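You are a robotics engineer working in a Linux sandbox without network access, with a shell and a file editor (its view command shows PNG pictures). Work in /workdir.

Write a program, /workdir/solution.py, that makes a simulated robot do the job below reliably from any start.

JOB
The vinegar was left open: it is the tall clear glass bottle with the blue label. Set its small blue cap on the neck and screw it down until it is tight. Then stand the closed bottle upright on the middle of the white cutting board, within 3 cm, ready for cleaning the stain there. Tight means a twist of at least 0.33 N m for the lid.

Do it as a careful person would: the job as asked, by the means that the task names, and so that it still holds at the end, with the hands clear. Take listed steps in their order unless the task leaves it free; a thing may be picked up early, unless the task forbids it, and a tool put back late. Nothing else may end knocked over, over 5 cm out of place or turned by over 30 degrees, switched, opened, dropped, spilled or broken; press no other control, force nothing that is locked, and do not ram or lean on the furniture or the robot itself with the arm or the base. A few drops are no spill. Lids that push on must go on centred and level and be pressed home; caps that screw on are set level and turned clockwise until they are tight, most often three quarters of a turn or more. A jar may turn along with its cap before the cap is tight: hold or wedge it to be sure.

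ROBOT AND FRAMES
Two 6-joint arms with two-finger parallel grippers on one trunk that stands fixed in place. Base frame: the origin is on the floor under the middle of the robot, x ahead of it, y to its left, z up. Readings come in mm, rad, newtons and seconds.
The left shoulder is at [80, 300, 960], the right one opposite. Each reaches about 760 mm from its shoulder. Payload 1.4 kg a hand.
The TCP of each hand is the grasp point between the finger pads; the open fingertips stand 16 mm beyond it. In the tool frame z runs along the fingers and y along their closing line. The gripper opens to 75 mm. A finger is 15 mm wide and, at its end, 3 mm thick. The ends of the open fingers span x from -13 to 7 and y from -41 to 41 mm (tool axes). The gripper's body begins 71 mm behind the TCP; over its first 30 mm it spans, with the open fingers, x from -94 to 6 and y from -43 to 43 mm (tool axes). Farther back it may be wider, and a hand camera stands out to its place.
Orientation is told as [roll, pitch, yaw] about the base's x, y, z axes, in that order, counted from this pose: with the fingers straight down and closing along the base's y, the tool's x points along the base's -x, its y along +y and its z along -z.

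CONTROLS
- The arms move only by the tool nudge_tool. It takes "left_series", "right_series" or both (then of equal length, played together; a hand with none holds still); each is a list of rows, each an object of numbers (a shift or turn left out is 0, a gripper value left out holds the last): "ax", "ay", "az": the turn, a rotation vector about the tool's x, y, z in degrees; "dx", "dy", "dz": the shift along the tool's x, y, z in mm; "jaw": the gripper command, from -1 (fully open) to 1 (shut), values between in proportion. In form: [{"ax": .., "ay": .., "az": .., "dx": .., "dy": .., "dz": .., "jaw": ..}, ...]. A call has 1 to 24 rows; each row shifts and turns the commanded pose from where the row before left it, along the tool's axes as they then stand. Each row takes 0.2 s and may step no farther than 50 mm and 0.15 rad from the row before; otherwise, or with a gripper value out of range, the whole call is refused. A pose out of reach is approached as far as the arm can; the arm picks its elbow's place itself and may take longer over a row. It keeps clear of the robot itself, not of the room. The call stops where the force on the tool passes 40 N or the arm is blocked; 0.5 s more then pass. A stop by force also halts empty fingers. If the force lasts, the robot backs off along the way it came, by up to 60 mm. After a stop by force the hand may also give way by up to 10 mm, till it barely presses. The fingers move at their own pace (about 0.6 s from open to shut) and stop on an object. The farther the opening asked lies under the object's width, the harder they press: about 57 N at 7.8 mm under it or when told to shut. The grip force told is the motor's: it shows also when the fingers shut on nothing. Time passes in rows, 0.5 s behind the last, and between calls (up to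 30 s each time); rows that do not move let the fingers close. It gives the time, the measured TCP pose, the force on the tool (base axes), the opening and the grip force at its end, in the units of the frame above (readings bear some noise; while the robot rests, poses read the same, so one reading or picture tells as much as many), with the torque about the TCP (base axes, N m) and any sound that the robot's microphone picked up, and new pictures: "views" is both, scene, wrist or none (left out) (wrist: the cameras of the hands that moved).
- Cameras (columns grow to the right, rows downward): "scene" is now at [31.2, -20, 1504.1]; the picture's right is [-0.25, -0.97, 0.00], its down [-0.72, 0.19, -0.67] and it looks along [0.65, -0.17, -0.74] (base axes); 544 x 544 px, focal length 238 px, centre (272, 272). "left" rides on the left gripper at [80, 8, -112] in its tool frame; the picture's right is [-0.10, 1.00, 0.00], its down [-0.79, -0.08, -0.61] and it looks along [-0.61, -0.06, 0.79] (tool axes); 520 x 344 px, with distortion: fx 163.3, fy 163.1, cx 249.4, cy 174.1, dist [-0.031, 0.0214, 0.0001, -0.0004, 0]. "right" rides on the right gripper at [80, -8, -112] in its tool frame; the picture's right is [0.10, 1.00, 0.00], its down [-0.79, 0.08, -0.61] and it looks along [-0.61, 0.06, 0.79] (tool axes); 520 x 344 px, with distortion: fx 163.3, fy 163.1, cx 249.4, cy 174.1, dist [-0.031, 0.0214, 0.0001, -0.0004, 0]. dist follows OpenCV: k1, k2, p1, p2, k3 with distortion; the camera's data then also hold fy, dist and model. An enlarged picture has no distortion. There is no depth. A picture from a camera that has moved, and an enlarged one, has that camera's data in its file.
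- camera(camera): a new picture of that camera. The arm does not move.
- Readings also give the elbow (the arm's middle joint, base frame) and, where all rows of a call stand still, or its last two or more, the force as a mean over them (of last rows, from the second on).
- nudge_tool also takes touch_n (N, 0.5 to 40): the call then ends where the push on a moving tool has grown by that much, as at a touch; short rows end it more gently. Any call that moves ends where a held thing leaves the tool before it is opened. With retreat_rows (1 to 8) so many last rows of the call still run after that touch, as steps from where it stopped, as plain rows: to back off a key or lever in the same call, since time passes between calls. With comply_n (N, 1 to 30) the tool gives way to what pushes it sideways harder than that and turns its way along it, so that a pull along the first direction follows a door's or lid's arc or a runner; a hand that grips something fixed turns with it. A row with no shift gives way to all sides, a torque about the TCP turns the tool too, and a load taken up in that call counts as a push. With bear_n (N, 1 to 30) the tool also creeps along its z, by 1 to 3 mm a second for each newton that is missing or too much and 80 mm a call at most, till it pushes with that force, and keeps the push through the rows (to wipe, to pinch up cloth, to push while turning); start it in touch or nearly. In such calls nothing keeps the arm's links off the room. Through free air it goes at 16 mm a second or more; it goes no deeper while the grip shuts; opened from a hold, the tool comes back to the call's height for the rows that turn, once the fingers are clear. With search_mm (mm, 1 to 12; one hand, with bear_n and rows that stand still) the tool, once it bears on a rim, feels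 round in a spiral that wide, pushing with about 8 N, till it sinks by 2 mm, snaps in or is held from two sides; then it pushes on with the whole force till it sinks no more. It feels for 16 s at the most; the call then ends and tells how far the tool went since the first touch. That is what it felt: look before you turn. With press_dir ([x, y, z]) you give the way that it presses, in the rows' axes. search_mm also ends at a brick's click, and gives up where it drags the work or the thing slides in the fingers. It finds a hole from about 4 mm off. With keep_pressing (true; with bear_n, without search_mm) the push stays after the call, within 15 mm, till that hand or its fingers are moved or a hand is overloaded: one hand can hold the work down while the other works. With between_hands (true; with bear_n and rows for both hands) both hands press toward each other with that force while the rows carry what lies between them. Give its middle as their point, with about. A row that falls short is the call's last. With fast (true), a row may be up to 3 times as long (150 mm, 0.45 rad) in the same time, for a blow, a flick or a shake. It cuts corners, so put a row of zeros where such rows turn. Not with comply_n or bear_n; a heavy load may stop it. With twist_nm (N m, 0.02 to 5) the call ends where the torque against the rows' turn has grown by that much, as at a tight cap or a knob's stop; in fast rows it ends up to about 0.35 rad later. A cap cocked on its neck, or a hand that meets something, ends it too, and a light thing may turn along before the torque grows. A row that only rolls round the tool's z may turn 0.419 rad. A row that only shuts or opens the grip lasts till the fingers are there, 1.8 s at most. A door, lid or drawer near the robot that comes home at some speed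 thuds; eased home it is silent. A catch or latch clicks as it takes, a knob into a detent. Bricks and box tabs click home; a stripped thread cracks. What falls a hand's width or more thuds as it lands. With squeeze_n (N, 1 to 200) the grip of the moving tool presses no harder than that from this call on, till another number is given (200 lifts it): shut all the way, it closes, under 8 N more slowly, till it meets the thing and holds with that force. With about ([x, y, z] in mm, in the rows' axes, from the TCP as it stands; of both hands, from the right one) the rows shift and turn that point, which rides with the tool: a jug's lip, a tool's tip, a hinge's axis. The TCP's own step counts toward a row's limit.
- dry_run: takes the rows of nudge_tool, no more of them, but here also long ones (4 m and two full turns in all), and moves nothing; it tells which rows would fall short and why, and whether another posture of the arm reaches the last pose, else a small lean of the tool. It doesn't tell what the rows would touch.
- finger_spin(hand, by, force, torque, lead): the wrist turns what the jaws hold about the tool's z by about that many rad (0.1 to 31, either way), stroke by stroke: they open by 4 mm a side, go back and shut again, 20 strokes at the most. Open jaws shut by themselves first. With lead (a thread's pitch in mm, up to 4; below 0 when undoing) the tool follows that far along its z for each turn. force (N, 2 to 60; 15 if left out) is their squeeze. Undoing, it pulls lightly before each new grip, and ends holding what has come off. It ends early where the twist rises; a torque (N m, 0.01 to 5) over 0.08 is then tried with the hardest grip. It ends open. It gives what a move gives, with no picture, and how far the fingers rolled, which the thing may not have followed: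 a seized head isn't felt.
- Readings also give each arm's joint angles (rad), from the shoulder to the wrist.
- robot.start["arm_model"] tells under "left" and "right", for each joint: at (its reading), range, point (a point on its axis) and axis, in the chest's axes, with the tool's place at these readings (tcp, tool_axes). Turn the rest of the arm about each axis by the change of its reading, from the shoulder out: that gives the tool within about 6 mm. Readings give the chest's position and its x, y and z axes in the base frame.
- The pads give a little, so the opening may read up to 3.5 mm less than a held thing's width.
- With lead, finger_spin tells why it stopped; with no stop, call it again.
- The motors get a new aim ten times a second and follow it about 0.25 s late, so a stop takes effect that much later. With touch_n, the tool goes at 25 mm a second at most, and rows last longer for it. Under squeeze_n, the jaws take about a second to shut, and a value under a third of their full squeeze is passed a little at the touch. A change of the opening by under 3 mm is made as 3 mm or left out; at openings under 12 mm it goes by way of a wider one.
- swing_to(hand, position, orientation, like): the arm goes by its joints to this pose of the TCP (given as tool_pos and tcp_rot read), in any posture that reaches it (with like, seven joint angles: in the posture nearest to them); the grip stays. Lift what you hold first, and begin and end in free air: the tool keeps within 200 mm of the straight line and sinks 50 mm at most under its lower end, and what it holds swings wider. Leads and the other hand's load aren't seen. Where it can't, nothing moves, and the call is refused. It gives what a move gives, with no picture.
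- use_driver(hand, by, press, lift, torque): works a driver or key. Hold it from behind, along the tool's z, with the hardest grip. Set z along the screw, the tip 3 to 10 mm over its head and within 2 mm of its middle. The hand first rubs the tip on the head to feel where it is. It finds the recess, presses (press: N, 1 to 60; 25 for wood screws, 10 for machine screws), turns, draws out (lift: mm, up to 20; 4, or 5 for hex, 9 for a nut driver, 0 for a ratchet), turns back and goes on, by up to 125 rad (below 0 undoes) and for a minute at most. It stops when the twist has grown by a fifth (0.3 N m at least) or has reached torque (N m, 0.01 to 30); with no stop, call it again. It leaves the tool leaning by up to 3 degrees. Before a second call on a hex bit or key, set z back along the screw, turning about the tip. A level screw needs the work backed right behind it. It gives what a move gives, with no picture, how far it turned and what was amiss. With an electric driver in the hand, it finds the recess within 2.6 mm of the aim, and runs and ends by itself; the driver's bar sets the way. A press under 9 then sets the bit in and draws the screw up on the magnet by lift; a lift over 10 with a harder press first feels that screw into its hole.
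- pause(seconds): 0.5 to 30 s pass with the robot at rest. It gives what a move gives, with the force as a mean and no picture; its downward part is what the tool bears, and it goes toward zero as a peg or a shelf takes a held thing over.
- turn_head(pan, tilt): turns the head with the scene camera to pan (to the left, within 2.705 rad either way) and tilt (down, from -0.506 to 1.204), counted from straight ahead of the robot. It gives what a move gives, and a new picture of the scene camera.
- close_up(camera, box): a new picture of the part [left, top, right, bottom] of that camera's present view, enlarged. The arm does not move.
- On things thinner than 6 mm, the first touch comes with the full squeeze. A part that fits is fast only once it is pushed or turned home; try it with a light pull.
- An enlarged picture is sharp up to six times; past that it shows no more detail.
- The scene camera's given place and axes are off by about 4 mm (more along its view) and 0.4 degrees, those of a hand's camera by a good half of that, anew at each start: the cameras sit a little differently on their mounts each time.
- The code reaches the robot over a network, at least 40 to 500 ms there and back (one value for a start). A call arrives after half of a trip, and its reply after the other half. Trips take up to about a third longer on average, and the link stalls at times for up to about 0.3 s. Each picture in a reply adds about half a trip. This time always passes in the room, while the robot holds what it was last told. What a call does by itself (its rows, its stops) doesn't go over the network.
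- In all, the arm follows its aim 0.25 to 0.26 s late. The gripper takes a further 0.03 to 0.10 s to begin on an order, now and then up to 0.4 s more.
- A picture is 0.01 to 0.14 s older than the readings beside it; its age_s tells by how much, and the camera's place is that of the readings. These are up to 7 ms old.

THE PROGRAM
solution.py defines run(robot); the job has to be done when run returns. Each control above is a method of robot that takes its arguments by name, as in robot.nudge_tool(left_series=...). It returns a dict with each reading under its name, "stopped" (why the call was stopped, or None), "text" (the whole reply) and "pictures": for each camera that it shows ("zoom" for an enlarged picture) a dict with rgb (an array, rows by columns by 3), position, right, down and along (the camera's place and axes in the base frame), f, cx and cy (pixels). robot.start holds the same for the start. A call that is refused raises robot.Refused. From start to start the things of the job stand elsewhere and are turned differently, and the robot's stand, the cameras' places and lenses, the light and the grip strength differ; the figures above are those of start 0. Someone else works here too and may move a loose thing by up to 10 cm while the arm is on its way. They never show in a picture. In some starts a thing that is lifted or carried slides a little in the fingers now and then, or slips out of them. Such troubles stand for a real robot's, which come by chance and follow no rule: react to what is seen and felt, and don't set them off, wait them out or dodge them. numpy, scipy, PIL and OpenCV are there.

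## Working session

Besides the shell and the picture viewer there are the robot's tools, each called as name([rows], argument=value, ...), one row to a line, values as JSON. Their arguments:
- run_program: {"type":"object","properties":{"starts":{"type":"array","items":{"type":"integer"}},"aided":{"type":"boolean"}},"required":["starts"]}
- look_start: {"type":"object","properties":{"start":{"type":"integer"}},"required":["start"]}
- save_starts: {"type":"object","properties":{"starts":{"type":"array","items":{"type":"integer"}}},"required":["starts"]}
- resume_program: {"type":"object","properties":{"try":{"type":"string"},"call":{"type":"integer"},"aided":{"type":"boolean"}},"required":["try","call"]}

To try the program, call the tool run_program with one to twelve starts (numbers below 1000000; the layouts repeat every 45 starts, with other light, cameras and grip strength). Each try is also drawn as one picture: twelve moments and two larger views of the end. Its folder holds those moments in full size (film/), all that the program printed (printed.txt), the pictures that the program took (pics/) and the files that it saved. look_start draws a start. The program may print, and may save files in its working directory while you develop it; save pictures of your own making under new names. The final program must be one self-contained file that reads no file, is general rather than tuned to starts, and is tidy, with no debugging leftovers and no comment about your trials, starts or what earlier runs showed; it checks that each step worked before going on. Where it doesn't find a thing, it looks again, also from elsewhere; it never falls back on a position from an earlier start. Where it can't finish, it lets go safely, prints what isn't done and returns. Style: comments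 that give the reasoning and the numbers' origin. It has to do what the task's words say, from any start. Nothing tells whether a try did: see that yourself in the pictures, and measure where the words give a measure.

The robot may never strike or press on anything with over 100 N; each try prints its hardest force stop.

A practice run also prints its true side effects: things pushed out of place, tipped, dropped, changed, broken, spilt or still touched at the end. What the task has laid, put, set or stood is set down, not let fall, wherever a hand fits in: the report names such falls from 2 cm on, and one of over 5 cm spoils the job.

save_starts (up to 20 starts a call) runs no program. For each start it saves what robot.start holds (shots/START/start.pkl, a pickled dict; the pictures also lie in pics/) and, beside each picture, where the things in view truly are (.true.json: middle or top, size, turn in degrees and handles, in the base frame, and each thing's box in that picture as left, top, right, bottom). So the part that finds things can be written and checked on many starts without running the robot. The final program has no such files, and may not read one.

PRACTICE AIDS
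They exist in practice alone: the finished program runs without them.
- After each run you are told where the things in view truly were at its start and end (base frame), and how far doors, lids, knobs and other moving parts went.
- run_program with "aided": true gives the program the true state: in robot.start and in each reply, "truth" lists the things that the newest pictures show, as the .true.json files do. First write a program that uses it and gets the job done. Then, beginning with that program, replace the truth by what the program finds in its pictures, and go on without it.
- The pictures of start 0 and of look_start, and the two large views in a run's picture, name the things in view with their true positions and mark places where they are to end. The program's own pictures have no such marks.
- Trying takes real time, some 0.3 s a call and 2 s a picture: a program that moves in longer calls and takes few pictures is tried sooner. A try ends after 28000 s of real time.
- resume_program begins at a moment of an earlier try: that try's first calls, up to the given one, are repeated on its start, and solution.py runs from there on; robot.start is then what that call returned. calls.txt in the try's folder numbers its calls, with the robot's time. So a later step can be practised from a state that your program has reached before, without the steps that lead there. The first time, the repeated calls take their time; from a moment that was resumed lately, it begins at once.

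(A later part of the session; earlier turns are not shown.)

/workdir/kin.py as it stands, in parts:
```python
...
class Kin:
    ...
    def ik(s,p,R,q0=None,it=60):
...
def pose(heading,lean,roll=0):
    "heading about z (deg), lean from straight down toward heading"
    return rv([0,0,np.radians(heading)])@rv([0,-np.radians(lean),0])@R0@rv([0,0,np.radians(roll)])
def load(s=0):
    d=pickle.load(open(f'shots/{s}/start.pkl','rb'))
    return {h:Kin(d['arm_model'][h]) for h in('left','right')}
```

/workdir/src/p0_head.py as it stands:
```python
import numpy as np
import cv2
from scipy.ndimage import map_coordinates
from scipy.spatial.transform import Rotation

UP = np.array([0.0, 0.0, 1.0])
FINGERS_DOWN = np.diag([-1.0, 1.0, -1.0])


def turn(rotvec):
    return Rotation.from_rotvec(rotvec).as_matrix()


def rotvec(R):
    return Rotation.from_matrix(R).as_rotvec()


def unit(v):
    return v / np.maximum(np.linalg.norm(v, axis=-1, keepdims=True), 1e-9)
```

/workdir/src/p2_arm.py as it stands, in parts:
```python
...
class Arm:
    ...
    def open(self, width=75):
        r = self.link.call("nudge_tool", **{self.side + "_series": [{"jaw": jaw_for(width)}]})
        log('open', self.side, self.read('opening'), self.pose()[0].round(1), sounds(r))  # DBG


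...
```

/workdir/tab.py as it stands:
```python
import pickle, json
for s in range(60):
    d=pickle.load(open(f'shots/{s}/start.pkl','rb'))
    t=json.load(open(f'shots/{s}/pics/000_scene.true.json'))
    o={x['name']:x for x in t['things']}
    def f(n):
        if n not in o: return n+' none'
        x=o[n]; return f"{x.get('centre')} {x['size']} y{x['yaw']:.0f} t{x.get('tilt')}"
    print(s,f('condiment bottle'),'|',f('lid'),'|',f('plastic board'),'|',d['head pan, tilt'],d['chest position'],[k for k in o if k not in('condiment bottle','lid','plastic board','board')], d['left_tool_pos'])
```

View /workdir/runs/007_start2/film.png

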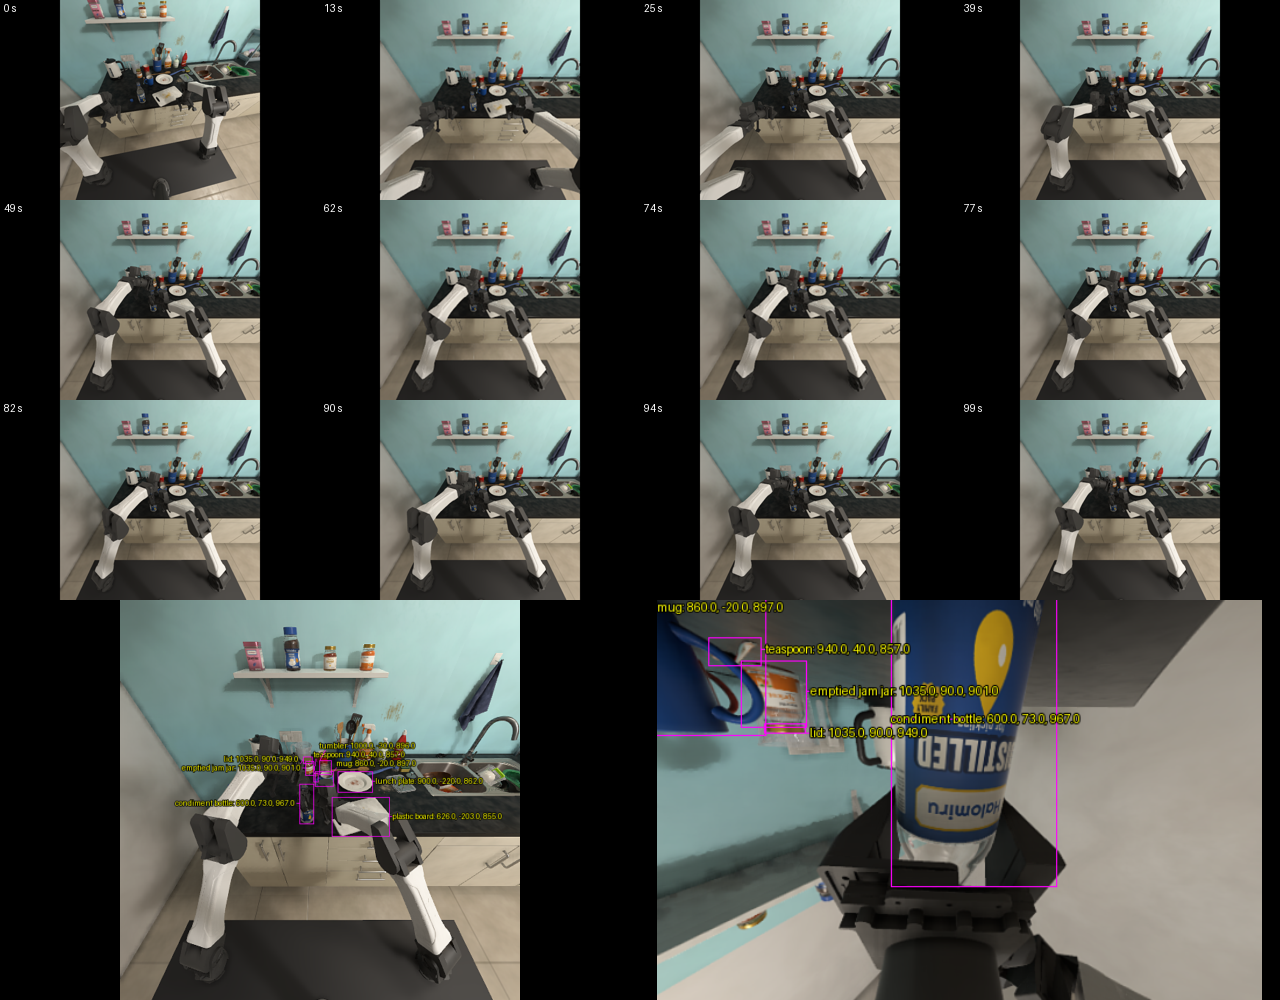

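```bash
cd /workdir; head -45 runs/007_start2/log.txt | cut -c1-220; cat fits.py dv.py; python3 fits.py 007_start2
```

```text
cal left [-0.75 -1.52  3.92] [-0.2  -0.08 -0.08 -1.38 -0.74  3.67]
3 3s l [398.5 299.8 969.5] e [-1.5 -0.2 -0.4] a [-0.1  0.2  0.2] F [-0.7, 0.2, -2.6] T [-0.04, -0.05, 0.05] o 75.0 0.0  
4 6s l [420.  240.7 979.1] e [-0.   0.7 -0.9] a [ 0.1 -0.1 -0.2] F [-0.8, -0.2, -1.4] T [0.03, -0.08, 0.05] o 75.0 0.1  
cal left [0.28 0.24 0.3 ] [-0.43 -0.07 -0.07 -1.25 -0.63  3.51]
6 8s l [ 441.   219.6 1021.1] e [ 1.1 -0.4  1.1] a [-0.1  0.1 -0.1] F [2.9, -2.0, 1.7] T [0.01, 0.09, 0.04] o 75.0 0.1  
cal left [ 0.02  0.43 -0.31] [-0.27 -0.06 -0.06 -1.14 -0.64  3.61]
cal right [-0.54  1.89  0.56] [ 0.03  0.09  0.09  1.69  0.54 -0.53]
9 11s r [ 399.4 -298.3  969.5] e [-0.6  1.7 -0.6] a [0.3 0.7 0.1] F [-3.4, -0.5, -2.9] T [-0.01, -0.04, 0.02] o 75.0 0.1  
10 13s r [ 419.7 -241.6  979.2] e [-0.3 -1.6 -0.8] a [-0.2 -0.  -0.2] F [3.7, -0.4, 1.3] T [0.02, 0.08, -0.03] o 75.0 0.1  
cal right [-0.21  0.66 -0.54] [-0.09  0.11  0.11  1.96  0.68 -0.47]
12 16s r [ 439.8 -221.  1019.6] e [-0.2 -1.  -0.4] a [-0.  -0.1  0.1] F [2.5, 0.6, 1.9] T [-0.03, 0.04, -0.06] o 75.0 0.1  
cal right [ 0.21 -0.25  0.31] [ 0.08  0.1   0.1   1.83  0.61 -0.37]
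14 19s r [523.2 -19.7 990.5] e [0.3 0.2 2.5] a [ 0.  -0.6 -0. ] F [-5.9, -2.7, 0.4] T [-0.02, 0.09, -0.07] o 75.0 0.0  
cal right [-0.43  0.55 -0.03] [ 0.07  0.11  0.11  1.99  0.64 -0.37]
  fit ringR [ 596.77   80.67 1071.99] [-3.23  8.67  8.99] [0. 0.] 0.68 [0.93 1.   0.93 1.  ]
17 21s r [555.5  19.2 983.9] e [0.4 0.8 1. ] a [ 0.  -0.4  0.2] F [-6.1, -2.7, -0.5] T [0.02, -0.1, 0.07] o 75.0 0.0  
  fit ringR [ 599.42   69.65 1061.76] [-0.58 -2.35 -1.24] [0. 0.] 0.62 [0.57 1.   1.   1.  ]
20 22s r [571.   37.  957.9] e [-0.  -0.6 -0.1] a [-0.1  0.1 -0.1] F [-4.1, -1.8, 2.4] T [-0.1, 0.08, 0.03] o 75.0 0.1  
21 24s r [605.   78.7 960.3] e [-0.1  0.6  2.3] a [-0.   0.1 -0.1] F [-8.1, -5.8, -0.7] T [0.01, -0.12, 0.08] o 75.0 0.1  
   TRUE round bottle ([620.0, 180.0, 859.0], -90.0, 0) ([600.0, 72.0, 966.0], -57.0, 0)
grip right 62.3 56.2 [606.1  78.7 960.6] 
   TRUE gripped ([620.0, 180.0, 859.0], -90.0, 0) ([600.0, 72.0, 967.0], -57.0, 0)
26 29s l [580.4 187.2 958.6] e [-0.2  0.3 -0.4] a [ 0.  -0.   0.1] F [-2.1, 2.7, -0.3] T [0.04, 0.05, -0.08] o 52.1 0.0  
  fit cap [632.92 172.79 862.56] [12.92 -7.21  3.56] [0. 0.] 0.78 [1. 1. 1. 1.]
29 31s l [620.7 180.7 921.4] e [0.7 0.7 2.4] a [ 0.  -0.3 -0. ] F [-9.5, 3.4, 0.3] T [0.01, -0.02, -0.07] o 52.1 0.0  
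  fit cap [619.8  179.64 859.32] [-0.2  -0.36  0.32] [0. 0.] 0.74 [1. 1. 1. 1.]
32 32s l [615.  181.1 882.4] e [-1.1  0.4 -1.6] a [ 0.   0.  -0.1] F [0.8, 1.0, 2.8] T [0.06, 0.11, -0.05] o 52.1 0.1  
33 33s l [616.4 181.6 884. ] e [0.3 0.9 0. ] a [0.2 0.3 0.2] F [-3.5, 1.9, -1.1] T [0.02, -0.07, -0.02] o 52.1 0.1  
34 35s l [615.7 180.5 865.9] e [-0.3 -0.2 -0.1] a [-0.1  0.  -0.1] F [-2.4, 1.6, 3.3] T [0.05, 0.1, 0.0] o 52.1 0.0  
grip left 30.4 28.3 [616.4 180.4 866.4] 
   TRUE cap gripped ([620.0, 177.0, 859.0], -91.0, 0) ([600.0, 72.0, 967.0], -57.0, 0)
37 38s l [615.9 180.9 935. ] e [-0.2  0.2 -4. ] a [-0.   0.1 -0. ] F [2.0, -0.2, -2.5] T [-0.04, -0.08, -0.04] o 30.4 28.9  
   TRUE lifted ([619.0, 177.0, 927.0], -91.0, 1) ([600.0, 72.0, 967.0], -57.0, 0)
39 41s l [ 585.8  210.6 1138.9] e [-0.2 -0.1 -0.1] a [-0.1 -0.3 -0.1] F [-4.1, 0.4, -4.4] T [-0.01, -0.11, 0.01] o 30.4 28.3  
  fit held [ 589.08  207.82 1130.09] [-0.64 -2.09 -1.81] [ 0.23 -0.23] 0.72 [1. 1. 1. 1.]
held [ 6.45 -2.14  7.08]
   TRUE  ([589.0, 204.0, 1131.0], -91.0, 0) ([600.0, 72.0, 967.0], -57.0, 0)
43 45s l [ 598.2   76.3 1118.5] e [-1.1  0.2  4.7] a [ 0.2 -0.1  0.1] F [0.2, -0.6, -0.5] T [0.03, 0.02, 0.05] o 30.4 28.5  
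44 46s l [ 600.2   76.5 1112.4] e [ 1.   0.3 -1.4] a [-0.1  0.2  0.1] F [7.3, -1.2, 4.7] T [0.04, 0.03, 0.0] o 30.4 28.1  
45 47s l [ 599.6   75.  1110.8] e [ 0.3 -1.2 -3. ] a [-0.   0.1 -0.2] F [10.0, -2.8, 3.2] T [-0.05, -0.03, -0.03] o 30.4 28.5  
46 48s l [ 599.6   77.9 1113. ] e [ 0.3  1.8 -0.8] a [0.2 0.3 0.3] F [-9.9, 2.4, -6.8] T [-0.02, -0.09, -0.02] o 30.4 28.9  
47 48s l [ 599.6   75.4 1113.2] e [ 0.4 -0.8 -0.7] a [-0.2 -0.2 -0.2] F [11.3, -2.6, 6.5] T [0.12, 0.09, 0.07] o 30.4 28.2  
cal left [ 1.31 -1.89 -1.49] [-0.32 -0.06 -0.06 -1.17 -0.68  3.51]
  fit ring [ 598.54   68.2  1065.89] [-1.46 -3.8   2.89] [0. 0.] 0.69 [1.   1.   0.86 1.  ]
  fit held [ 602.03   74.07 1101.9 ] [-0.04 -1.26  0.33] [-0.32  0.47] 0.69 [1. 1. 1. 1.]
from dv import *
def loadfits(run):
    out=[]
    for t,vd,*r in pickle.load(open(f'runs/{run}/fits.pkl','rb')):
        v=View.__new__(View); v.__dict__=dict(vd,rgb=vd['rgb'].astype(np.float32)); out.append((t,v,*r))
    return out
if __name__=='__main__':
    F=loadfits(sys.argv[1]); sel=range(len(F)) if len(sys.argv)<3 else eval(sys.argv[2])
    sheet([tile(F[i][1:],f'{i} '+F[i][0]) for i in sel if i<len(F)],cols=5)
import pickle, json, sys, time
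exec(open('src/p0_head.py').read()); exec(open('src/p1_view.py').read())
np.set_printoptions(precision=2,suppress=True,linewidth=170)
def tile(d,txt='',S=300):
    view,u,found,good=d[:4]; c=(u.min(0)+u.max(0))/2; w=max(np.ptp(u[:,0]),np.ptp(u[:,1]),8)*0.75; k=S/2/w
    M=np.array([[k,0,S/2-k*(c[0]-0.5)-0.5],[0,k,S*0.4-k*(c[1]-0.5)-0.5]])
    im=cv2.warpAffine(view.rgb[:,:,::-1].astype(np.uint8),M,(S,int(S*0.8)),flags=cv2.INTER_CUBIC)
    for p,f,g in zip(u,found,good):
        cv2.circle(im,tuple(np.round((f-c)*k+[S/2-.5,S*.4-.5]).astype(int)),1,(0,255,255) if g else (0,0,255),-1)
        x,y=np.round((p-c)*k+[S/2-.5,S*.4-.5]).astype(int); cv2.circle(im,(x,y),0,(0,255,0),-1)
    cv2.putText(im,txt,(2,12),0,0.42,(0,0,0),3); cv2.putText(im,txt,(2,12),0,0.42,(255,255,255),1); return im
def sheet(ims,out='/tmp/m.png',cols=5):
    ims=list(ims)
    while len(ims)%cols: ims.append(ims[0]*0)
    cv2.imwrite(out,np.vstack([np.hstack(ims[i:i+cols]) for i in range(0,len(ims),cols)]))
def loadpic(path):
    c=json.load(open(path.replace('.png','.json'))); c['rgb']=cv2.imread(path)[:,:,::-1].copy(); return c
```

View /tmp/m.png

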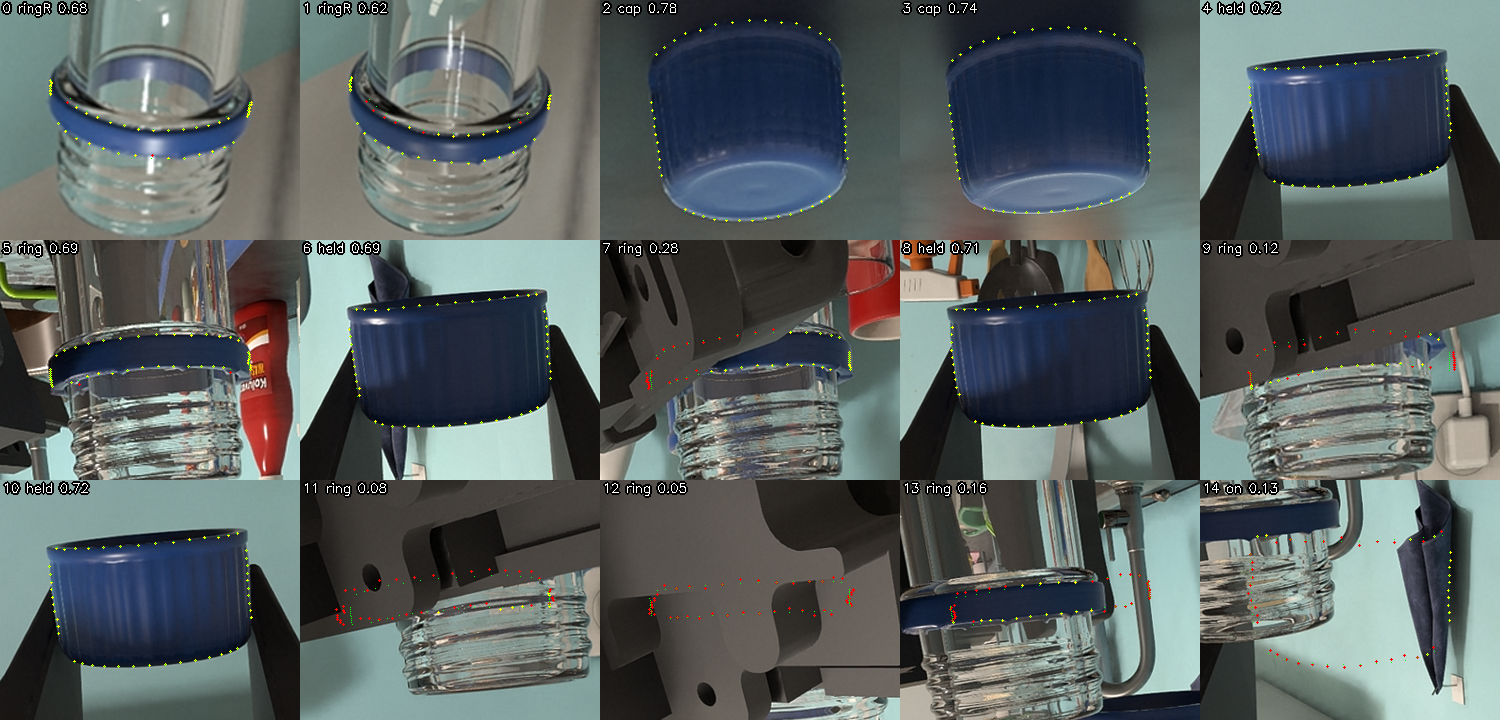

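```bash
cd /workdir; cat kin.py reach.py | head -90; python3 -c "
import pickle,numpy as np
np.set_printoptions(precision=3,suppress=True,linewidth=200)
s=pickle.load(open('shots/2/start.pkl','rb'))
m=s['arm_model']['left']
for k in m: print(k,np.array(m[k]))
"; python3 tab.py | head -50
```

```text
import numpy as np, pickle
from scipy.spatial.transform import Rotation as Rot
R0=np.diag([-1.,1,-1])
def rv(v): return Rot.from_rotvec(v).as_matrix()
class Kin:
    def __init__(s,m,chest=(0,0,960)):
        s.idx=[i for i,a in enumerate(m['axis']) if np.linalg.norm(a)>0.5]
        s.at=np.array(m['at'])[s.idx]; s.rng=np.array(m['range'])[s.idx]
        s.pt=np.array(m['point'])[s.idx]+chest
        s.ax=np.array(m['axis'])[s.idx]; s.ax/=np.linalg.norm(s.ax,axis=1)[:,None]
        s.tcp=np.array(m['tcp'])+chest
        s.R=Rot.from_matrix(np.array(m['tool_axes']).T).as_matrix()
    def fk(s,q,jac=False):
        R=np.eye(3); t=np.zeros(3); P=[];A=[]
        for i in range(6):
            P.append(R@s.pt[i]+t); A.append(R@s.ax[i])
            Ri=rv(s.ax[i]*(q[i]-s.at[i]))
            t=t+R@(s.pt[i]-Ri@s.pt[i]); R=R@Ri
        p=R@s.tcp+t; Rt=R@s.R
        if not jac: return p,Rt
        P=np.array(P);A=np.array(A)
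        J=np.vstack([np.cross(A,p-P).T,A.T])
        return p,Rt,J,P
    def ik(s,p,R,q0=None,it=60):
        q=s.at.copy() if q0 is None else np.array(q0,float)
        W=np.array([1,1,1,200,200,200.])
        for k in range(it):
            pp,RR,J,_=s.fk(q,True)
            e=np.r_[p-pp,Rot.from_matrix(R@RR.T).as_rotvec()]*W
            if np.linalg.norm(e)<0.05: break
            Jw=J*W[:,None]
            dq=np.linalg.solve(Jw.T@Jw+25*np.eye(6),Jw.T@e)
            dq*=min(1,0.3/np.abs(dq).max())
            q=np.clip(q+dq,s.rng[:,0],s.rng[:,1])
        return q,np.linalg.norm(e)
def pose(heading,lean,roll=0):
    "heading about z (deg), lean from straight down toward heading"
    return rv([0,0,np.radians(heading)])@rv([0,-np.radians(lean),0])@R0@rv([0,0,np.radians(roll)])
def load(s=0):
    d=pickle.load(open(f'shots/{s}/start.pkl','rb'))
    return {h:Kin(d['arm_model'][h]) for h in('left','right')}
from kin import *
K=load()
np.set_printoptions(precision=2,suppress=True)
def span(k,p,lean):
    ok=[]
    for h in range(-130,131,10):
        q,e=k.ik(np.array(p,float),pose(h,lean),it=40)
        if e<1 and q[2]>0.3: ok.append(h)
    return (ok[0],ok[-1],len(ok)) if ok else None
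print('left at neck')
for p in [(480,100),(520,40),(560,100),(600,100),(650,60),(700,60),(750,0)]:
    print(p,[(l,span(K['left'],(*p,1092),l)) for l in (15,30,45,60,75,90)])
print('left at cap')
for p in [(570,130),(620,180),(670,130),(670,230),(750,130)]:
    print(p,[(l,span(K['left'],(*p,868),l)) for l in (0,15,30,45,60)])
print('right at bottle z 950')
for p in [(480,100),(520,40),(560,100),(600,100),(660,157),(700,130),(750,0),(750,60),(660,-350),(554,-121)]:
    print(p,[(l,span(K['right'],(*p,950),l)) for l in (45,60,75,90)])
at [ 0.005  0.467  0.     1.626  1.051  1.564 -0.005]
range [[-2.583  3.019]
 [-1.536  2.059]
 [ 0.     0.   ]
 [ 0.035  3.054]
 [-1.536  1.536]
 [ 0.035  3.107]
 [-2.059  2.059]]
point [[ 60.  300.  -40.9]
 [ 80.  299.9   0. ]
 [ 80.  299.9   0. ]
 [198.8 299.3 235.8]
 [441.1 298.1 165.7]
 [480.5 297.9  91.7]
 [440.9 297.9  56.4]]
axis [[ 0.     0.    -1.   ]
 [ 0.005  1.     0.   ]
 [ 0.     0.     0.   ]
 [ 0.005  1.     0.   ]
 [ 0.005  1.     0.   ]
 [ 1.    -0.005 -0.002]
 [ 0.002  0.007  1.   ]]
slides [False False False False False False False]
tcp [396.7 297.4 -74.5]
tool_axes [[-1.     0.01   0.002]
 [ 0.009  1.    -0.007]
 [-0.002 -0.007 -1.   ]]
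0 [748.0, 0.0, 966.0] [66.0, 66.0, 233.0] y-23 t0 | [620.0, 130.0, 859.0] [32.0, 32.0, 18.0] y-90 t0 | [658.0, -350.0, 855.0] [300.0, 190.0, 11.0] y94 t0 | [-0.253, 0.836] [-0.0, 0.0, 959.9] [] [397.4, 302.7, 885.6]
1 [546.0, 32.0, 966.0] [66.0, 66.0, 233.0] y-79 t0 | [570.0, 180.0, 859.0] [32.0, 32.0, 18.0] y-90 t0 | [588.0, -198.0, 855.0] [300.0, 190.0, 11.0] y-101 t0 | [-0.204, 0.897] [0.2, -0.1, 960.0] ['top drawer unit drawer'] [400.0, 300.0, 894.6]
2 [600.0, 72.0, 966.0] [66.0, 66.0, 233.0] y-57 t0 | [620.0, 180.0, 859.0] [32.0, 32.0, 18.0] y-90 t0 | [626.0, -203.0, 855.0] [300.0, 190.0, 11.0] y108 t0 | [-0.18, 0.862] [0.1, -0.3, 960.0] [] [396.7, 297.3, 885.6]
3 [718.0, 47.0, 966.0] [66.0, 66.0, 233.0] y-41 t0 | [670.0, 230.0, 859.0] [32.0, 32.0, 18.0] y-90 t0 | [678.0, -205.0, 855.0] [300.0, 190.0, 11.0] y-112 t0 | [-0.131, 0.71] [0.0, 0.0, 960.0] [] [398.1, 300.0, 891.3]
4 [540.0, 31.0, 966.0] [66.0, 66.0, 233.0] y73 t0 | [570.0, 130.0, 859.0] [32.0, 32.0, 18.0] y-90 t0 | [567.0, -228.0, 855.0] [300.0, 190.0, 11.0] y-101 t0 | [-0.208, 0.984] [0.0, 0.1, 960.1] ['top drawer unit drawer', 'left pot cupboard door'] [397.3, 299.9, 885.6]
5 [666.0, 70.0, 966.0] [66.0, 66.0, 233.0] y-1 t0 | [670.0, 180.0, 859.0] [32.0, 32.0, 18.0] y-90 t0 | [682.0, -170.0, 855.0] [300.0, 190.0, 11.0] y-96 t0 | [-0.091, 0.579] [0.0, -0.1, 960.0] [] [397.7, 299.6, 885.5]
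6 [520.0, 38.0, 966.0] [66.0, 66.0, 233.0] y-81 t0 | [570.0, 180.0, 859.0] [32.0, 32.0, 18.0] y-90 t0 | [590.0, -180.0, 855.0] [300.0, 190.0, 11.0] y-90 t0 | [-0.213, 0.764] [-0.0, 0.0, 960.0] ['top drawer unit drawer', 'left pot cupboard door'] [398.7, 299.7, 885.0]
7 [675.0, 30.0, 966.0] [66.0, 66.0, 233.0] y140 t0 | [620.0, 180.0, 859.0] [32.0, 32.0, 18.0] y-90 t0 | [640.0, -180.0, 855.0] [300.0, 190.0, 11.0] y-90 t0 | [-0.194, 0.771] [0.1, 0.1, 960.0] [] [400.2, 300.6, 886.3]
8 [692.0, 127.0, 966.0] [66.0, 66.0, 233.0] y-19 t0 | [620.0, 180.0, 859.0] [32.0, 32.0, 18.0] y-90 t0 | [605.0, -254.0, 855.0] [300.0, 190.0, 11.0] y-102 t0 | [-0.169, 0.648] [-0.1, -0.0, 959.9] [] [394.1, 299.5, 887.5]
9 [699.0, 90.0, 966.0] [66.0, 66.0, 233.0] y-79 t0 | [620.0, 180.0, 859.0] [32.0, 32.0, 18.0] y-90 t0 | [657.0, -203.0, 855.0] [300.0, 190.0, 11.0] y99 t0 | [-0.093, 0.876] [-0.1, 0.0, 960.0] [] [398.2, 301.1, 885.2]
10 [659.0, 157.0, 966.0] [66.0, 66.0, 233.0] y-36 t0 | [570.0, 180.0, 859.0] [32.0, 32.0, 18.0] y-90 t0 | [590.0, -180.0, 855.0] [300.0, 190.0, 11.0] y-90 t0 | [0.016, 0.935] [0.0, -0.1, 960.1] ['top drawer unit drawer', 'left pot cupboard door'] [397.0, 300.0, 885.2]
11 [598.0, 112.0, 966.0] [66.0, 66.0, 233.0] y-41 t0 | [620.0, 230.0, 859.0] [32.0, 32.0, 18.0] y-90 t0 | [610.0, -263.0, 855.0] [300.0, 190.0, 11.0] y100 t0 | [-0.119, 0.885] [0.0, -0.1, 960.2] [] [397.6, 301.1, 885.5]
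12 [713.0, 36.0, 966.0] [66.0, 66.0, 233.0] y-173 t0 | [620.0, 130.0, 859.0] [32.0, 32.0, 18.0] y-90 t0 | [625.0, -252.0, 855.0] [300.0, 190.0, 11.0] y78 t0 | [-0.248, 0.6] [0.0, 0.0, 959.9] [] [396.8, 302.5, 884.9]
13 [667.0, 35.0, 966.0] [66.0, 66.0, 233.0] y-13 t0 | [570.0, 180.0, 859.0] [32.0, 32.0, 18.0] y-90 t0 | [551.0, -287.0, 855.0] [300.0, 190.0, 11.0] y100 t0 | [-0.248, 0.75] [-0.2, -0.1, 960.0] ['top drawer unit drawer'] [393.2, 300.8, 889.8]
14 [719.0, 34.0, 966.0] [66.0, 66.0, 233.0] y-21 t0 | [620.0, 130.0, 859.0] [32.0, 32.0, 18.0] y-90 t0 | [608.0, -230.0, 855.0] [300.0, 190.0, 11.0] y75 t0 | [-0.239, 0.84] [-0.1, 0.1, 959.9] [] [396.8, 301.1, 885.5]
15 [534.0, 102.0, 966.0] [66.0, 66.0, 233.0] y-79 t0 | [570.0, 180.0, 859.0] [32.0, 32.0, 18.0] y-90 t0 | [605.0, -138.0, 855.0] [300.0, 190.0, 11.0] y93 t0 | [-0.119, 0.871] [0.2, 0.1, 960.1] ['top drawer unit drawer', 'left pot cupboard door'] [399.5, 301.1, 886.4]
16 [710.0, 73.0, 966.0] [66.0, 66.0, 233.0] y101 t0 | [620.0, 130.0, 859.0] [32.0, 32.0, 18.0] y-90 t0 | [668.0, -190.0, 855.0] [300.0, 190.0, 11.0] y-95 t0 | [-0.056, 0.85] [0.2, -0.1, 960.0] [] [398.2, 301.3, 884.9]
17 [636.0, 47.0, 966.0] [66.0, 66.0, 233.0] y72 t0 | [570.0, 130.0, 859.0] [32.0, 32.0, 18.0] y-90 t0 | [565.0, -293.0, 855.0] [300.0, 190.0, 11.0] y-71 t0 | [-0.307, 0.944] [0.0, 0.0, 960.0] ['top drawer unit drawer', 'left pot cupboard door'] [397.7, 300.3, 885.3]
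18 [706.0, 101.0, 966.0] [66.0, 66.0, 233.0] y-155 t0 | [620.0, 130.0, 859.0] [32.0, 32.0, 18.0] y-90 t0 | [597.0, -217.0, 855.0] [300.0, 190.0, 11.0] y96 t0 | [-0.134, 0.897] [-0.1, 0.2, 960.1] [] [397.7, 297.9, 885.3]
19 [629.0, 121.0, 966.0] [66.0, 66.0, 233.0] y-24 t0 | [570.0, 230.0, 859.0] [32.0, 32.0, 18.0] y-90 t0 | [554.0, -121.0, 855.0] [300.0, 190.0, 11.0] y-90 t0 | [0.122, 0.916] [0.1, -0.1, 959.9] ['top drawer unit drawer'] [397.1, 299.8, 884.8]
20 [646.0, 63.0, 966.0] [66.0, 66.0, 233.0] y-67 t0 | [570.0, 180.0, 859.0] [32.0, 32.0, 18.0] y-90 t0 | [629.0, -232.0, 855.0] [300.0, 190.0, 11.0] y90 t0 | [-0.01, 0.92] [-0.1, -0.3, 959.9] ['top drawer unit drawer', 'left pot cupboard door'] [397.6, 300.3, 885.7]
21 [694.0, 125.0, 966.0] [66.0, 66.0, 233.0] y-95 t0 | [620.0, 180.0, 859.0] [32.0, 32.0, 18.0] y-90 t0 | [587.0, -270.0, 855.0] [300.0, 190.0, 11.0] y-93 t0 | [-0.093, 0.894] [0.0, 0.1, 960.0] [] [397.9, 299.8, 885.5]
22 [657.0, 46.0, 966.0] [66.0, 66.0, 233.0] y157 t0 | [620.0, 180.0, 859.0] [32.0, 32.0, 18.0] y-90 t0 | [665.0, -176.0, 855.0] [300.0, 190.0, 11.0] y-91 t0 | [-0.098, 0.841] [-0.1, 0.1, 960.0] [] [397.3, 297.0, 885.4]
23 [600.0, 53.0, 966.0] [66.0, 66.0, 233.0] y163 t0 | [570.0, 180.0, 859.0] [32.0, 32.0, 18.0] y-90 t0 | [590.0, -180.0, 855.0] [300.0, 190.0, 11.0] y-90 t0 | [-0.15, 0.953] [0.1, -0.0, 960.0] ['top drawer unit drawer', 'left pot cupboard door'] [398.7, 302.2, 887.1]
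24 [749.0, 60.0, 966.0] [66.0, 66.0, 233.0] y68 t0 | [670.0, 130.0, 859.0] [32.0, 32.0, 18.0] y-90 t0 | [709.0, -296.0, 855.0] [300.0, 190.0, 11.0] y-94 t0 | [-0.176, 0.592] [0.1, 0.0, 960.0] [] [398.1, 301.4, 885.4]
25 [564.0, 53.0, 966.0] [66.0, 66.0, 233.0] y57 t0 | [620.0, 180.0, 859.0] [32.0, 32.0, 18.0] y-90 t0 | [626.0, -156.0, 855.0] [300.0, 190.0, 11.0] y90 t0 | [-0.099, 0.913] [0.1, 0.1, 959.9] [] [396.9, 297.7, 884.9]
26 [704.0, 56.0, 966.0] [66.0, 66.0, 233.0] y-16 t0 | [670.0, 180.0, 859.0] [32.0, 32.0, 18.0] y-90 t0 | [665.0, -174.0, 855.0] [300.0, 190.0, 11.0] y98 t0 | [-0.103, 0.724] [-0.1, -0.0, 960.0] [] [398.3, 300.8, 886.0]
27 [754.0, 22.0, 966.0] [66.0, 66.0, 233.0] y-35 t0 | [670.0, 130.0, 859.0] [32.0, 32.0, 18.0] y-90 t0 | [698.0, -286.0, 855.0] [300.0, 190.0, 11.0] y99 t0 | [0.042, 0.637] [-0.0, 0.1, 959.9] [] [396.7, 300.8, 885.1]
28 [603.0, 33.0, 966.0] [66.0, 66.0, 233.0] y74 t0 | [670.0, 180.0, 859.0] [32.0, 32.0, 18.0] y-90 t0 | [690.0, -180.0, 855.0] [300.0, 190.0, 11.0] y-90 t0 | [-0.246, 0.766] [0.1, 0.0, 960.0] [] [399.0, 300.4, 884.4]
29 [692.0, 113.0, 966.0] [66.0, 66.0, 233.0] y31 t0 | [620.0, 230.0, 859.0] [32.0, 32.0, 18.0] y-90 t0 | [601.0, -122.0, 855.0] [300.0, 190.0, 11.0] y-102 t0 | [0.033, 0.778] [0.1, 0.1, 959.9] [] [392.6, 300.3, 891.1]
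30 [669.0, 110.0, 966.0] [66.0, 66.0, 233.0] y174 t0 | [620.0, 180.0, 859.0] [32.0, 32.0, 18.0] y-90 t0 | [620.0, -226.0, 855.0] [300.0, 190.0, 11.0] y-67 t0 | [-0.206, 0.661] [-0.0, -0.1, 960.1] [] [398.2, 299.7, 891.3]
31 [696.0, 150.0, 966.0] [66.0, 66.0, 233.0] y-130 t0 | [620.0, 180.0, 859.0] [32.0, 32.0, 18.0] y-90 t0 | [626.0, -83.0, 855.0] [300.0, 190.0, 11.0] y83 t0 | [-0.014, 0.803] [0.1, -0.0, 960.0] [] [394.5, 299.0, 888.5]
32 [651.0, 37.0, 966.0] [66.0, 66.0, 233.0] y-45 t0 | [570.0, 130.0, 859.0] [32.0, 32.0, 18.0] y-90 t0 | [568.0, -355.0, 855.0] [300.0, 190.0, 11.0] y-90 t0 | [-0.188, 0.684] [-0.0, -0.1, 959.9] ['top drawer unit drawer', 'left pot cupboard door'] [395.7, 299.5, 888.1]
33 [666.0, 46.0, 966.0] [66.0, 66.0, 233.0] y160 t0 | [620.0, 180.0, 859.0] [32.0, 32.0, 18.0] y-90 t0 | [618.0, -222.0, 855.0] [300.0, 190.0, 11.0] y75 t0 | [-0.077, 0.918] [-0.1, 0.2, 959.9] [] [393.7, 299.6, 891.5]
34 [552.0, 111.0, 966.0] [66.0, 66.0, 233.0] y12 t0 | [570.0, 180.0, 859.0] [32.0, 32.0, 18.0] y-90 t0 | [574.0, -240.0, 855.0] [300.0, 190.0, 11.0] y-118 t0 | [-0.112, 0.661] [0.1, -0.0, 960.0] ['top drawer unit drawer', 'left pot cupboard door'] [399.7, 300.2, 885.2]
35 [698.0, 28.0, 966.0] [66.0, 66.0, 233.0] y155 t0 | [620.0, 180.0, 859.0] [32.0, 32.0, 18.0] y-90 t0 | [665.0, -232.0, 855.0] [300.0, 190.0, 11.0] y95 t0 | [-0.239, 0.709] [0.0, -0.2, 960.0] [] [393.7, 299.1, 888.2]
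36 [594.0, 91.0, 966.0] [66.0, 66.0, 233.0] y-62 t0 | [620.0, 230.0, 859.0] [32.0, 32.0, 18.0] y-90 t0 | [640.0, -130.0, 855.0] [300.0, 190.0, 11.0] y-90 t0 | [-0.003, 0.661] [-0.0, -0.1, 959.9] [] [394.0, 302.6, 891.0]
37 [645.0, 29.0, 966.0] [66.0, 66.0, 233.0] y-44 t0 | [620.0, 130.0, 859.0] [32.0, 32.0, 18.0] y-90 t0 | [636.0, -269.0, 855.0] [300.0, 190.0, 11.0] y-82 t0 | [-0.26, 0.771] [-0.2, -0.0, 960.1] [] [397.4, 301.1, 886.0]
38 [678.0, 65.0, 966.0] [66.0, 66.0, 233.0] y-65 t0 | [620.0, 230.0, 859.0] [32.0, 32.0, 18.0] y-90 t0 | [640.0, -203.0, 855.0] [300.0, 190.0, 11.0] y78 t0 | [-0.021, 0.911] [-0.1, 0.0, 959.8] [] [398.5, 300.2, 886.0]
39 [655.0, 120.0, 966.0] [66.0, 66.0, 233.0] y-94 t0 | [570.0, 180.0, 859.0] [32.0, 32.0, 18.0] y-90 t0 | [581.0, -244.0, 855.0] [300.0, 190.0, 11.0] y-74 t0 | [-0.113, 0.866] [0.1, 0.0, 960.1] ['top drawer unit drawer', 'left pot cupboard door'] [397.6, 300.7, 885.4]
40 [646.0, 90.0, 966.0] [66.0, 66.0, 233.0] y-72 t0 | [620.0, 230.0, 859.0] [32.0, 32.0, 18.0] y-90 t0 | [663.0, -240.0, 855.0] [300.0, 190.0, 11.0] y88 t0 | [-0.12, 0.618] [0.0, 0.1, 960.0] [] [398.4, 300.4, 885.0]
41 [712.0, 71.0, 966.0] [66.0, 66.0, 233.0] y166 t0 | [620.0, 180.0, 859.0] [32.0, 32.0, 18.0] y-90 t0 | [614.0, -177.0, 855.0] [300.0, 190.0, 11.0] y91 t0 | [-0.08, 0.726] [0.1, -0.1, 960.0] [] [394.7, 298.3, 885.7]
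42 [629.0, 73.0, 966.0] [66.0, 66.0, 233.0] y-143 t0 | [620.0, 180.0, 859.0] [32.0, 32.0, 18.0] y-90 t0 | [614.0, -181.0, 855.0] [300.0, 190.0, 11.0] y96 t0 | [-0.209, 0.749] [-0.2, 0.0, 960.0] [] [398.9, 301.1, 886.0]
43 [597.0, 69.0, 966.0] [66.0, 66.0, 233.0] y-146 t0 | [620.0, 180.0, 859.0] [32.0, 32.0, 18.0] y-90 t0 | [609.0, -203.0, 855.0] [300.0, 190.0, 11.0] y97 t0 | [0.009, 0.906] [0.1, 0.0, 959.9] [] [395.6, 302.8, 885.7]
44 [701.0, 128.0, 966.0] [66.0, 66.0, 233.0] y28 t0 | [620.0, 180.0, 859.0] [32.0, 32.0, 18.0] y-90 t0 | [623.0, -120.0, 855.0] [300.0, 190.0, 11.0] y101 t0 | [0.051, 0.817] [-0.0, -0.1, 959.9] [] [397.7, 301.6, 885.3]
45 [748.0, 0.0, 966.0] [66.0, 66.0, 233.0] y-23 t0 | [620.0, 130.0, 859.0] [32.0, 32.0, 18.0] y-90 t0 | [658.0, -350.0, 855.0] [300.0, 190.0, 11.0] y94 t0 | [-0.099, 0.773] [0.0, 0.0, 960.1] [] [397.4, 299.3, 885.3]
46 [546.0, 32.0, 966.0] [66.0, 66.0, 233.0] y-79 t0 | [570.0, 180.0, 859.0] [32.0, 32.0, 18.0] y-90 t0 | [588.0, -198.0, 855.0] [300.0, 190.0, 11.0] y-101 t0 | [-0.007, 0.705] [0.1, -0.1, 960.0] ['top drawer unit drawer'] [401.0, 297.1, 898.1]
47 [600.0, 72.0, 966.0] [66.0, 66.0, 233.0] y-57 t0 | [620.0, 180.0, 859.0] [32.0, 32.0, 18.0] y-90 t0 | [626.0, -203.0, 855.0] [300.0, 190.0, 11.0] y108 t0 | [-0.105, 0.876] [-0.1, -0.1, 960.0] [] [396.4, 298.7, 884.6]
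48 [718.0, 47.0, 966.0] [66.0, 66.0, 233.0] y-41 t0 | [670.0, 230.0, 859.0] [32.0, 32.0, 18.0] y-90 t0 | [678.0, -205.0, 855.0] [300.0, 190.0, 11.0] y-112 t0 | [-0.033, 0.738] [0.0, -0.1, 960.0] [] [398.1, 299.8, 888.8]
49 [540.0, 31.0, 966.0] [66.0, 66.0, 233.0] y73 t0 | [570.0, 130.0, 859.0] [32.0, 32.0, 18.0] y-90 t0 | [567.0, -228.0, 855.0] [300.0, 190.0, 11.0] y-101 t0 | [-0.284, 0.794] [-0.1, 0.1, 960.1] ['top drawer unit drawer', 'left pot cupboard door'] [397.2, 300.0, 884.9]
```

```bash
cd /workdir; cat > reach2.py <<'E'
from kin import *
K=load(2)
np.set_printoptions(precision=2,suppress=True)
def span(k,p,lean,m=0.08):
    ok=[]
    for h in range(-110,111,5):
        q,e=k.ik(np.array(p,float),pose(h,lean),it=40)
        if e<1 and q[2]>0.55 and (q>k.rng[:,0]+m).all() and (q<k.rng[:,1]-m).all(): ok.append(h)
    return (ok[0],ok[-1],len(ok)==(ok[-1]-ok[0])//5+1) if ok else None
from multiprocessing import Pool
def a(p): return str(p)+' L '+' '.join(f'{l}:{span(K["left"],(*p,1100),l)}' for l in (40,45,50,55,60,65,75))+'\n           R '+' '.join(f'{l}:{span(K["right"],(*p,z),l)}' for l,z in ((70,935),(75,945)))
P=[(x,y) for x in (510,560,610,650) for y in (30,70,110,150)]
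with Pool() as pool:
    for s in pool.map(a,P): print(s.replace(', True','').replace(' ','',0))
E
nproc; time python3 reach2.py
```

```text
2
(510, 30) L 40:None 45:(-50, -10) 50:(-65, 5) 55:(-75, 15) 60:(-80, 20) 65:(-85, 25) 75:(-95, 30)
           R 70:(-30, 105) 75:(-30, 105)
(510, 70) L 40:(-40, -15) 45:(-60, 5) 50:(-70, 15) 55:(-75, 20) 60:(-80, 25) 65:(-85, 30) 75:(-90, 35)
           R 70:(-25, 105) 75:(-25, 105)
(510, 110) L 40:(-50, 5) 45:(-65, 20) 50:(-70, 25) 55:(-75, 30) 60:(-80, 35) 65:(-85, 40) 75:(-90, 40)
           R 70:(-15, 100) 75:(-20, 105)
(510, 150) L 40:(-55, 20) 45:(-65, 30) 50:(-70, 35) 55:(-75, 40) 60:(-80, 40) 65:(-80, 45) 75:(-85, 45)
           R 70:(-10, 100) 75:(-10, 100)
(560, 30) L 40:None 45:None 50:None 55:(-55, 0) 60:(-65, 10) 65:(-75, 15) 75:(-85, 25)
           R 70:(-30, 95) 75:(-30, 95)
(560, 70) L 40:None 45:None 50:(-45, -5) 55:(-60, 10) 60:(-70, 20) 65:(-75, 25) 75:(-85, 35)
           R 70:(-20, 95) 75:(-25, 95)
(560, 110) L 40:None 45:(-30, -10) 50:(-50, 10) 55:(-60, 20) 60:(-70, 25) 65:(-75, 30) 75:(-80, 40)
           R 70:(-10, 90) 75:(-15, 95)
(560, 150) L 40:None 45:(-40, 5) 50:(-55, 20) 55:(-60, 30) 60:(-65, 35) 65:(-70, 40) 75:(-80, 45)
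           R 70:(0, 85) 75:(-5, 90)
(610, 30) L 40:None 45:None 50:None 55:None 60:(-40, -15) 65:(-55, 5) 75:(-70, 20)
           R 70:(-20, 85) 75:(-25, 85)
(610, 70) L 40:None 45:None 50:None 55:None 60:(-45, 0) 65:(-60, 15) 75:(-70, 25)
           R 70:(-10, 80) 75:(-15, 85)
(610, 110) L 40:None 45:None 50:None 55:(-35, 0) 60:(-50, 15) 65:(-60, 20) 75:(-70, 35)
           R 70:(0, 75) 75:(-5, 80)
(610, 150) L 40:None 45:None 50:None 55:(-40, 10) 60:(-50, 20) 65:(-60, 30) 75:(-70, 40)
           R 70:(15, 65) 75:(10, 70)
(650, 30) L 40:None 45:None 50:None 55:None 60:None 65:None 75:(-55, 10)
           R 70:(-10, 70) 75:(-15, 75)
(650, 70) L 40:None 45:None 50:None 55:None 60:None 65:(-40, -5) 75:(-60, 15)
           R 70:(0, 65) 75:(-5, 70)
(650, 110) L 40:None 45:None 50:None 55:None 60:None 65:(-45, 5) 75:(-60, 25)
           R 70:(15, 55) 75:(10, 60)
(650, 150) L 40:None 45:None 50:None 55:None 60:(-30, 0) 65:(-45, 15) 75:(-60, 30)
           R 70:None 75:(35, 40)
real	0m18.082s
user	0m34.901s
sys	0m0.103s
```

```bash
cd /workdir; head -20 e3r.py | cut -c1-200; ls runs/007_start2 runs/005_start2; head -5 runs/007_start2/calls.txt | cut -c1-200; tail -3 runs/007_start2/calls.txt | cut -c1-200; cat runs/007_start2/printed.txt | head
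```

```text
def run(robot):
    d=Y(robot)
    try: go(d,robot)
    finally: d.save()
def go(d,robot):
    B=np.array(truth(robot.start,'condiment bottle')['centre']); C=np.array(truth(robot.start,'lid')['centre'])
    RG=np.array([B[0],B[1],1063.])
    def shot(h,P=None,z=4):
        c=d.rec('wide',robot.camera(camera=h))['pictures'][h]
        if P is not None: d.zoom(h,box_for(c,P,z),'zoom')
    h='left'
    shot(h)
    for p,hd,le in (([400,300,980],0,0),([400,250,960],-20,25),([430,230,960],-10,45),([450,260,980],0,65),(C+[-60,0,110],0,65),(C+[-20,0,80],0,65),(C+[-10,0,80],0,50),(C+[-10,30,80],-30,50)):
        d.fmove(h,p,pose(hd,le),'c'); shot(h,C if le>20 else None,3)
    d.fmove(h,[480,230,1130],pose(0,65),'c'); shot(h,RG,3)
    for hd,le in ((15,65),(-10,65),(-35,65),(-60,65),(-60,80),(-20,80),(15,80),(15,65)):
        d.fmove(h,RG+[0,0,70],pose(hd,le),'n'); shot(h,RG,3.5)
    rs=np.random.RandomState(0); p0=RG+[0,0,70]
    for i in range(14):
        p=p0+rs.randn(3)*3
runs/005_start2:
calls.txt
dbg00.png
dbg01.png
dbg02.png
dbg03.png
film
film.png
log.pkl
pics
printed.txt
solution.py

runs/007_start2:
calls.txt
film
film.png
fits.pkl
log.txt
pics
printed.txt
solution.py
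1 1.2 s turn_head
2 1.5 s camera
3 3.2 s nudge_tool
4 6.0 s nudge_tool
5 6.2 s camera
114 98.0 s camera
115 98.2 s camera
116 98.5 s close_up
```

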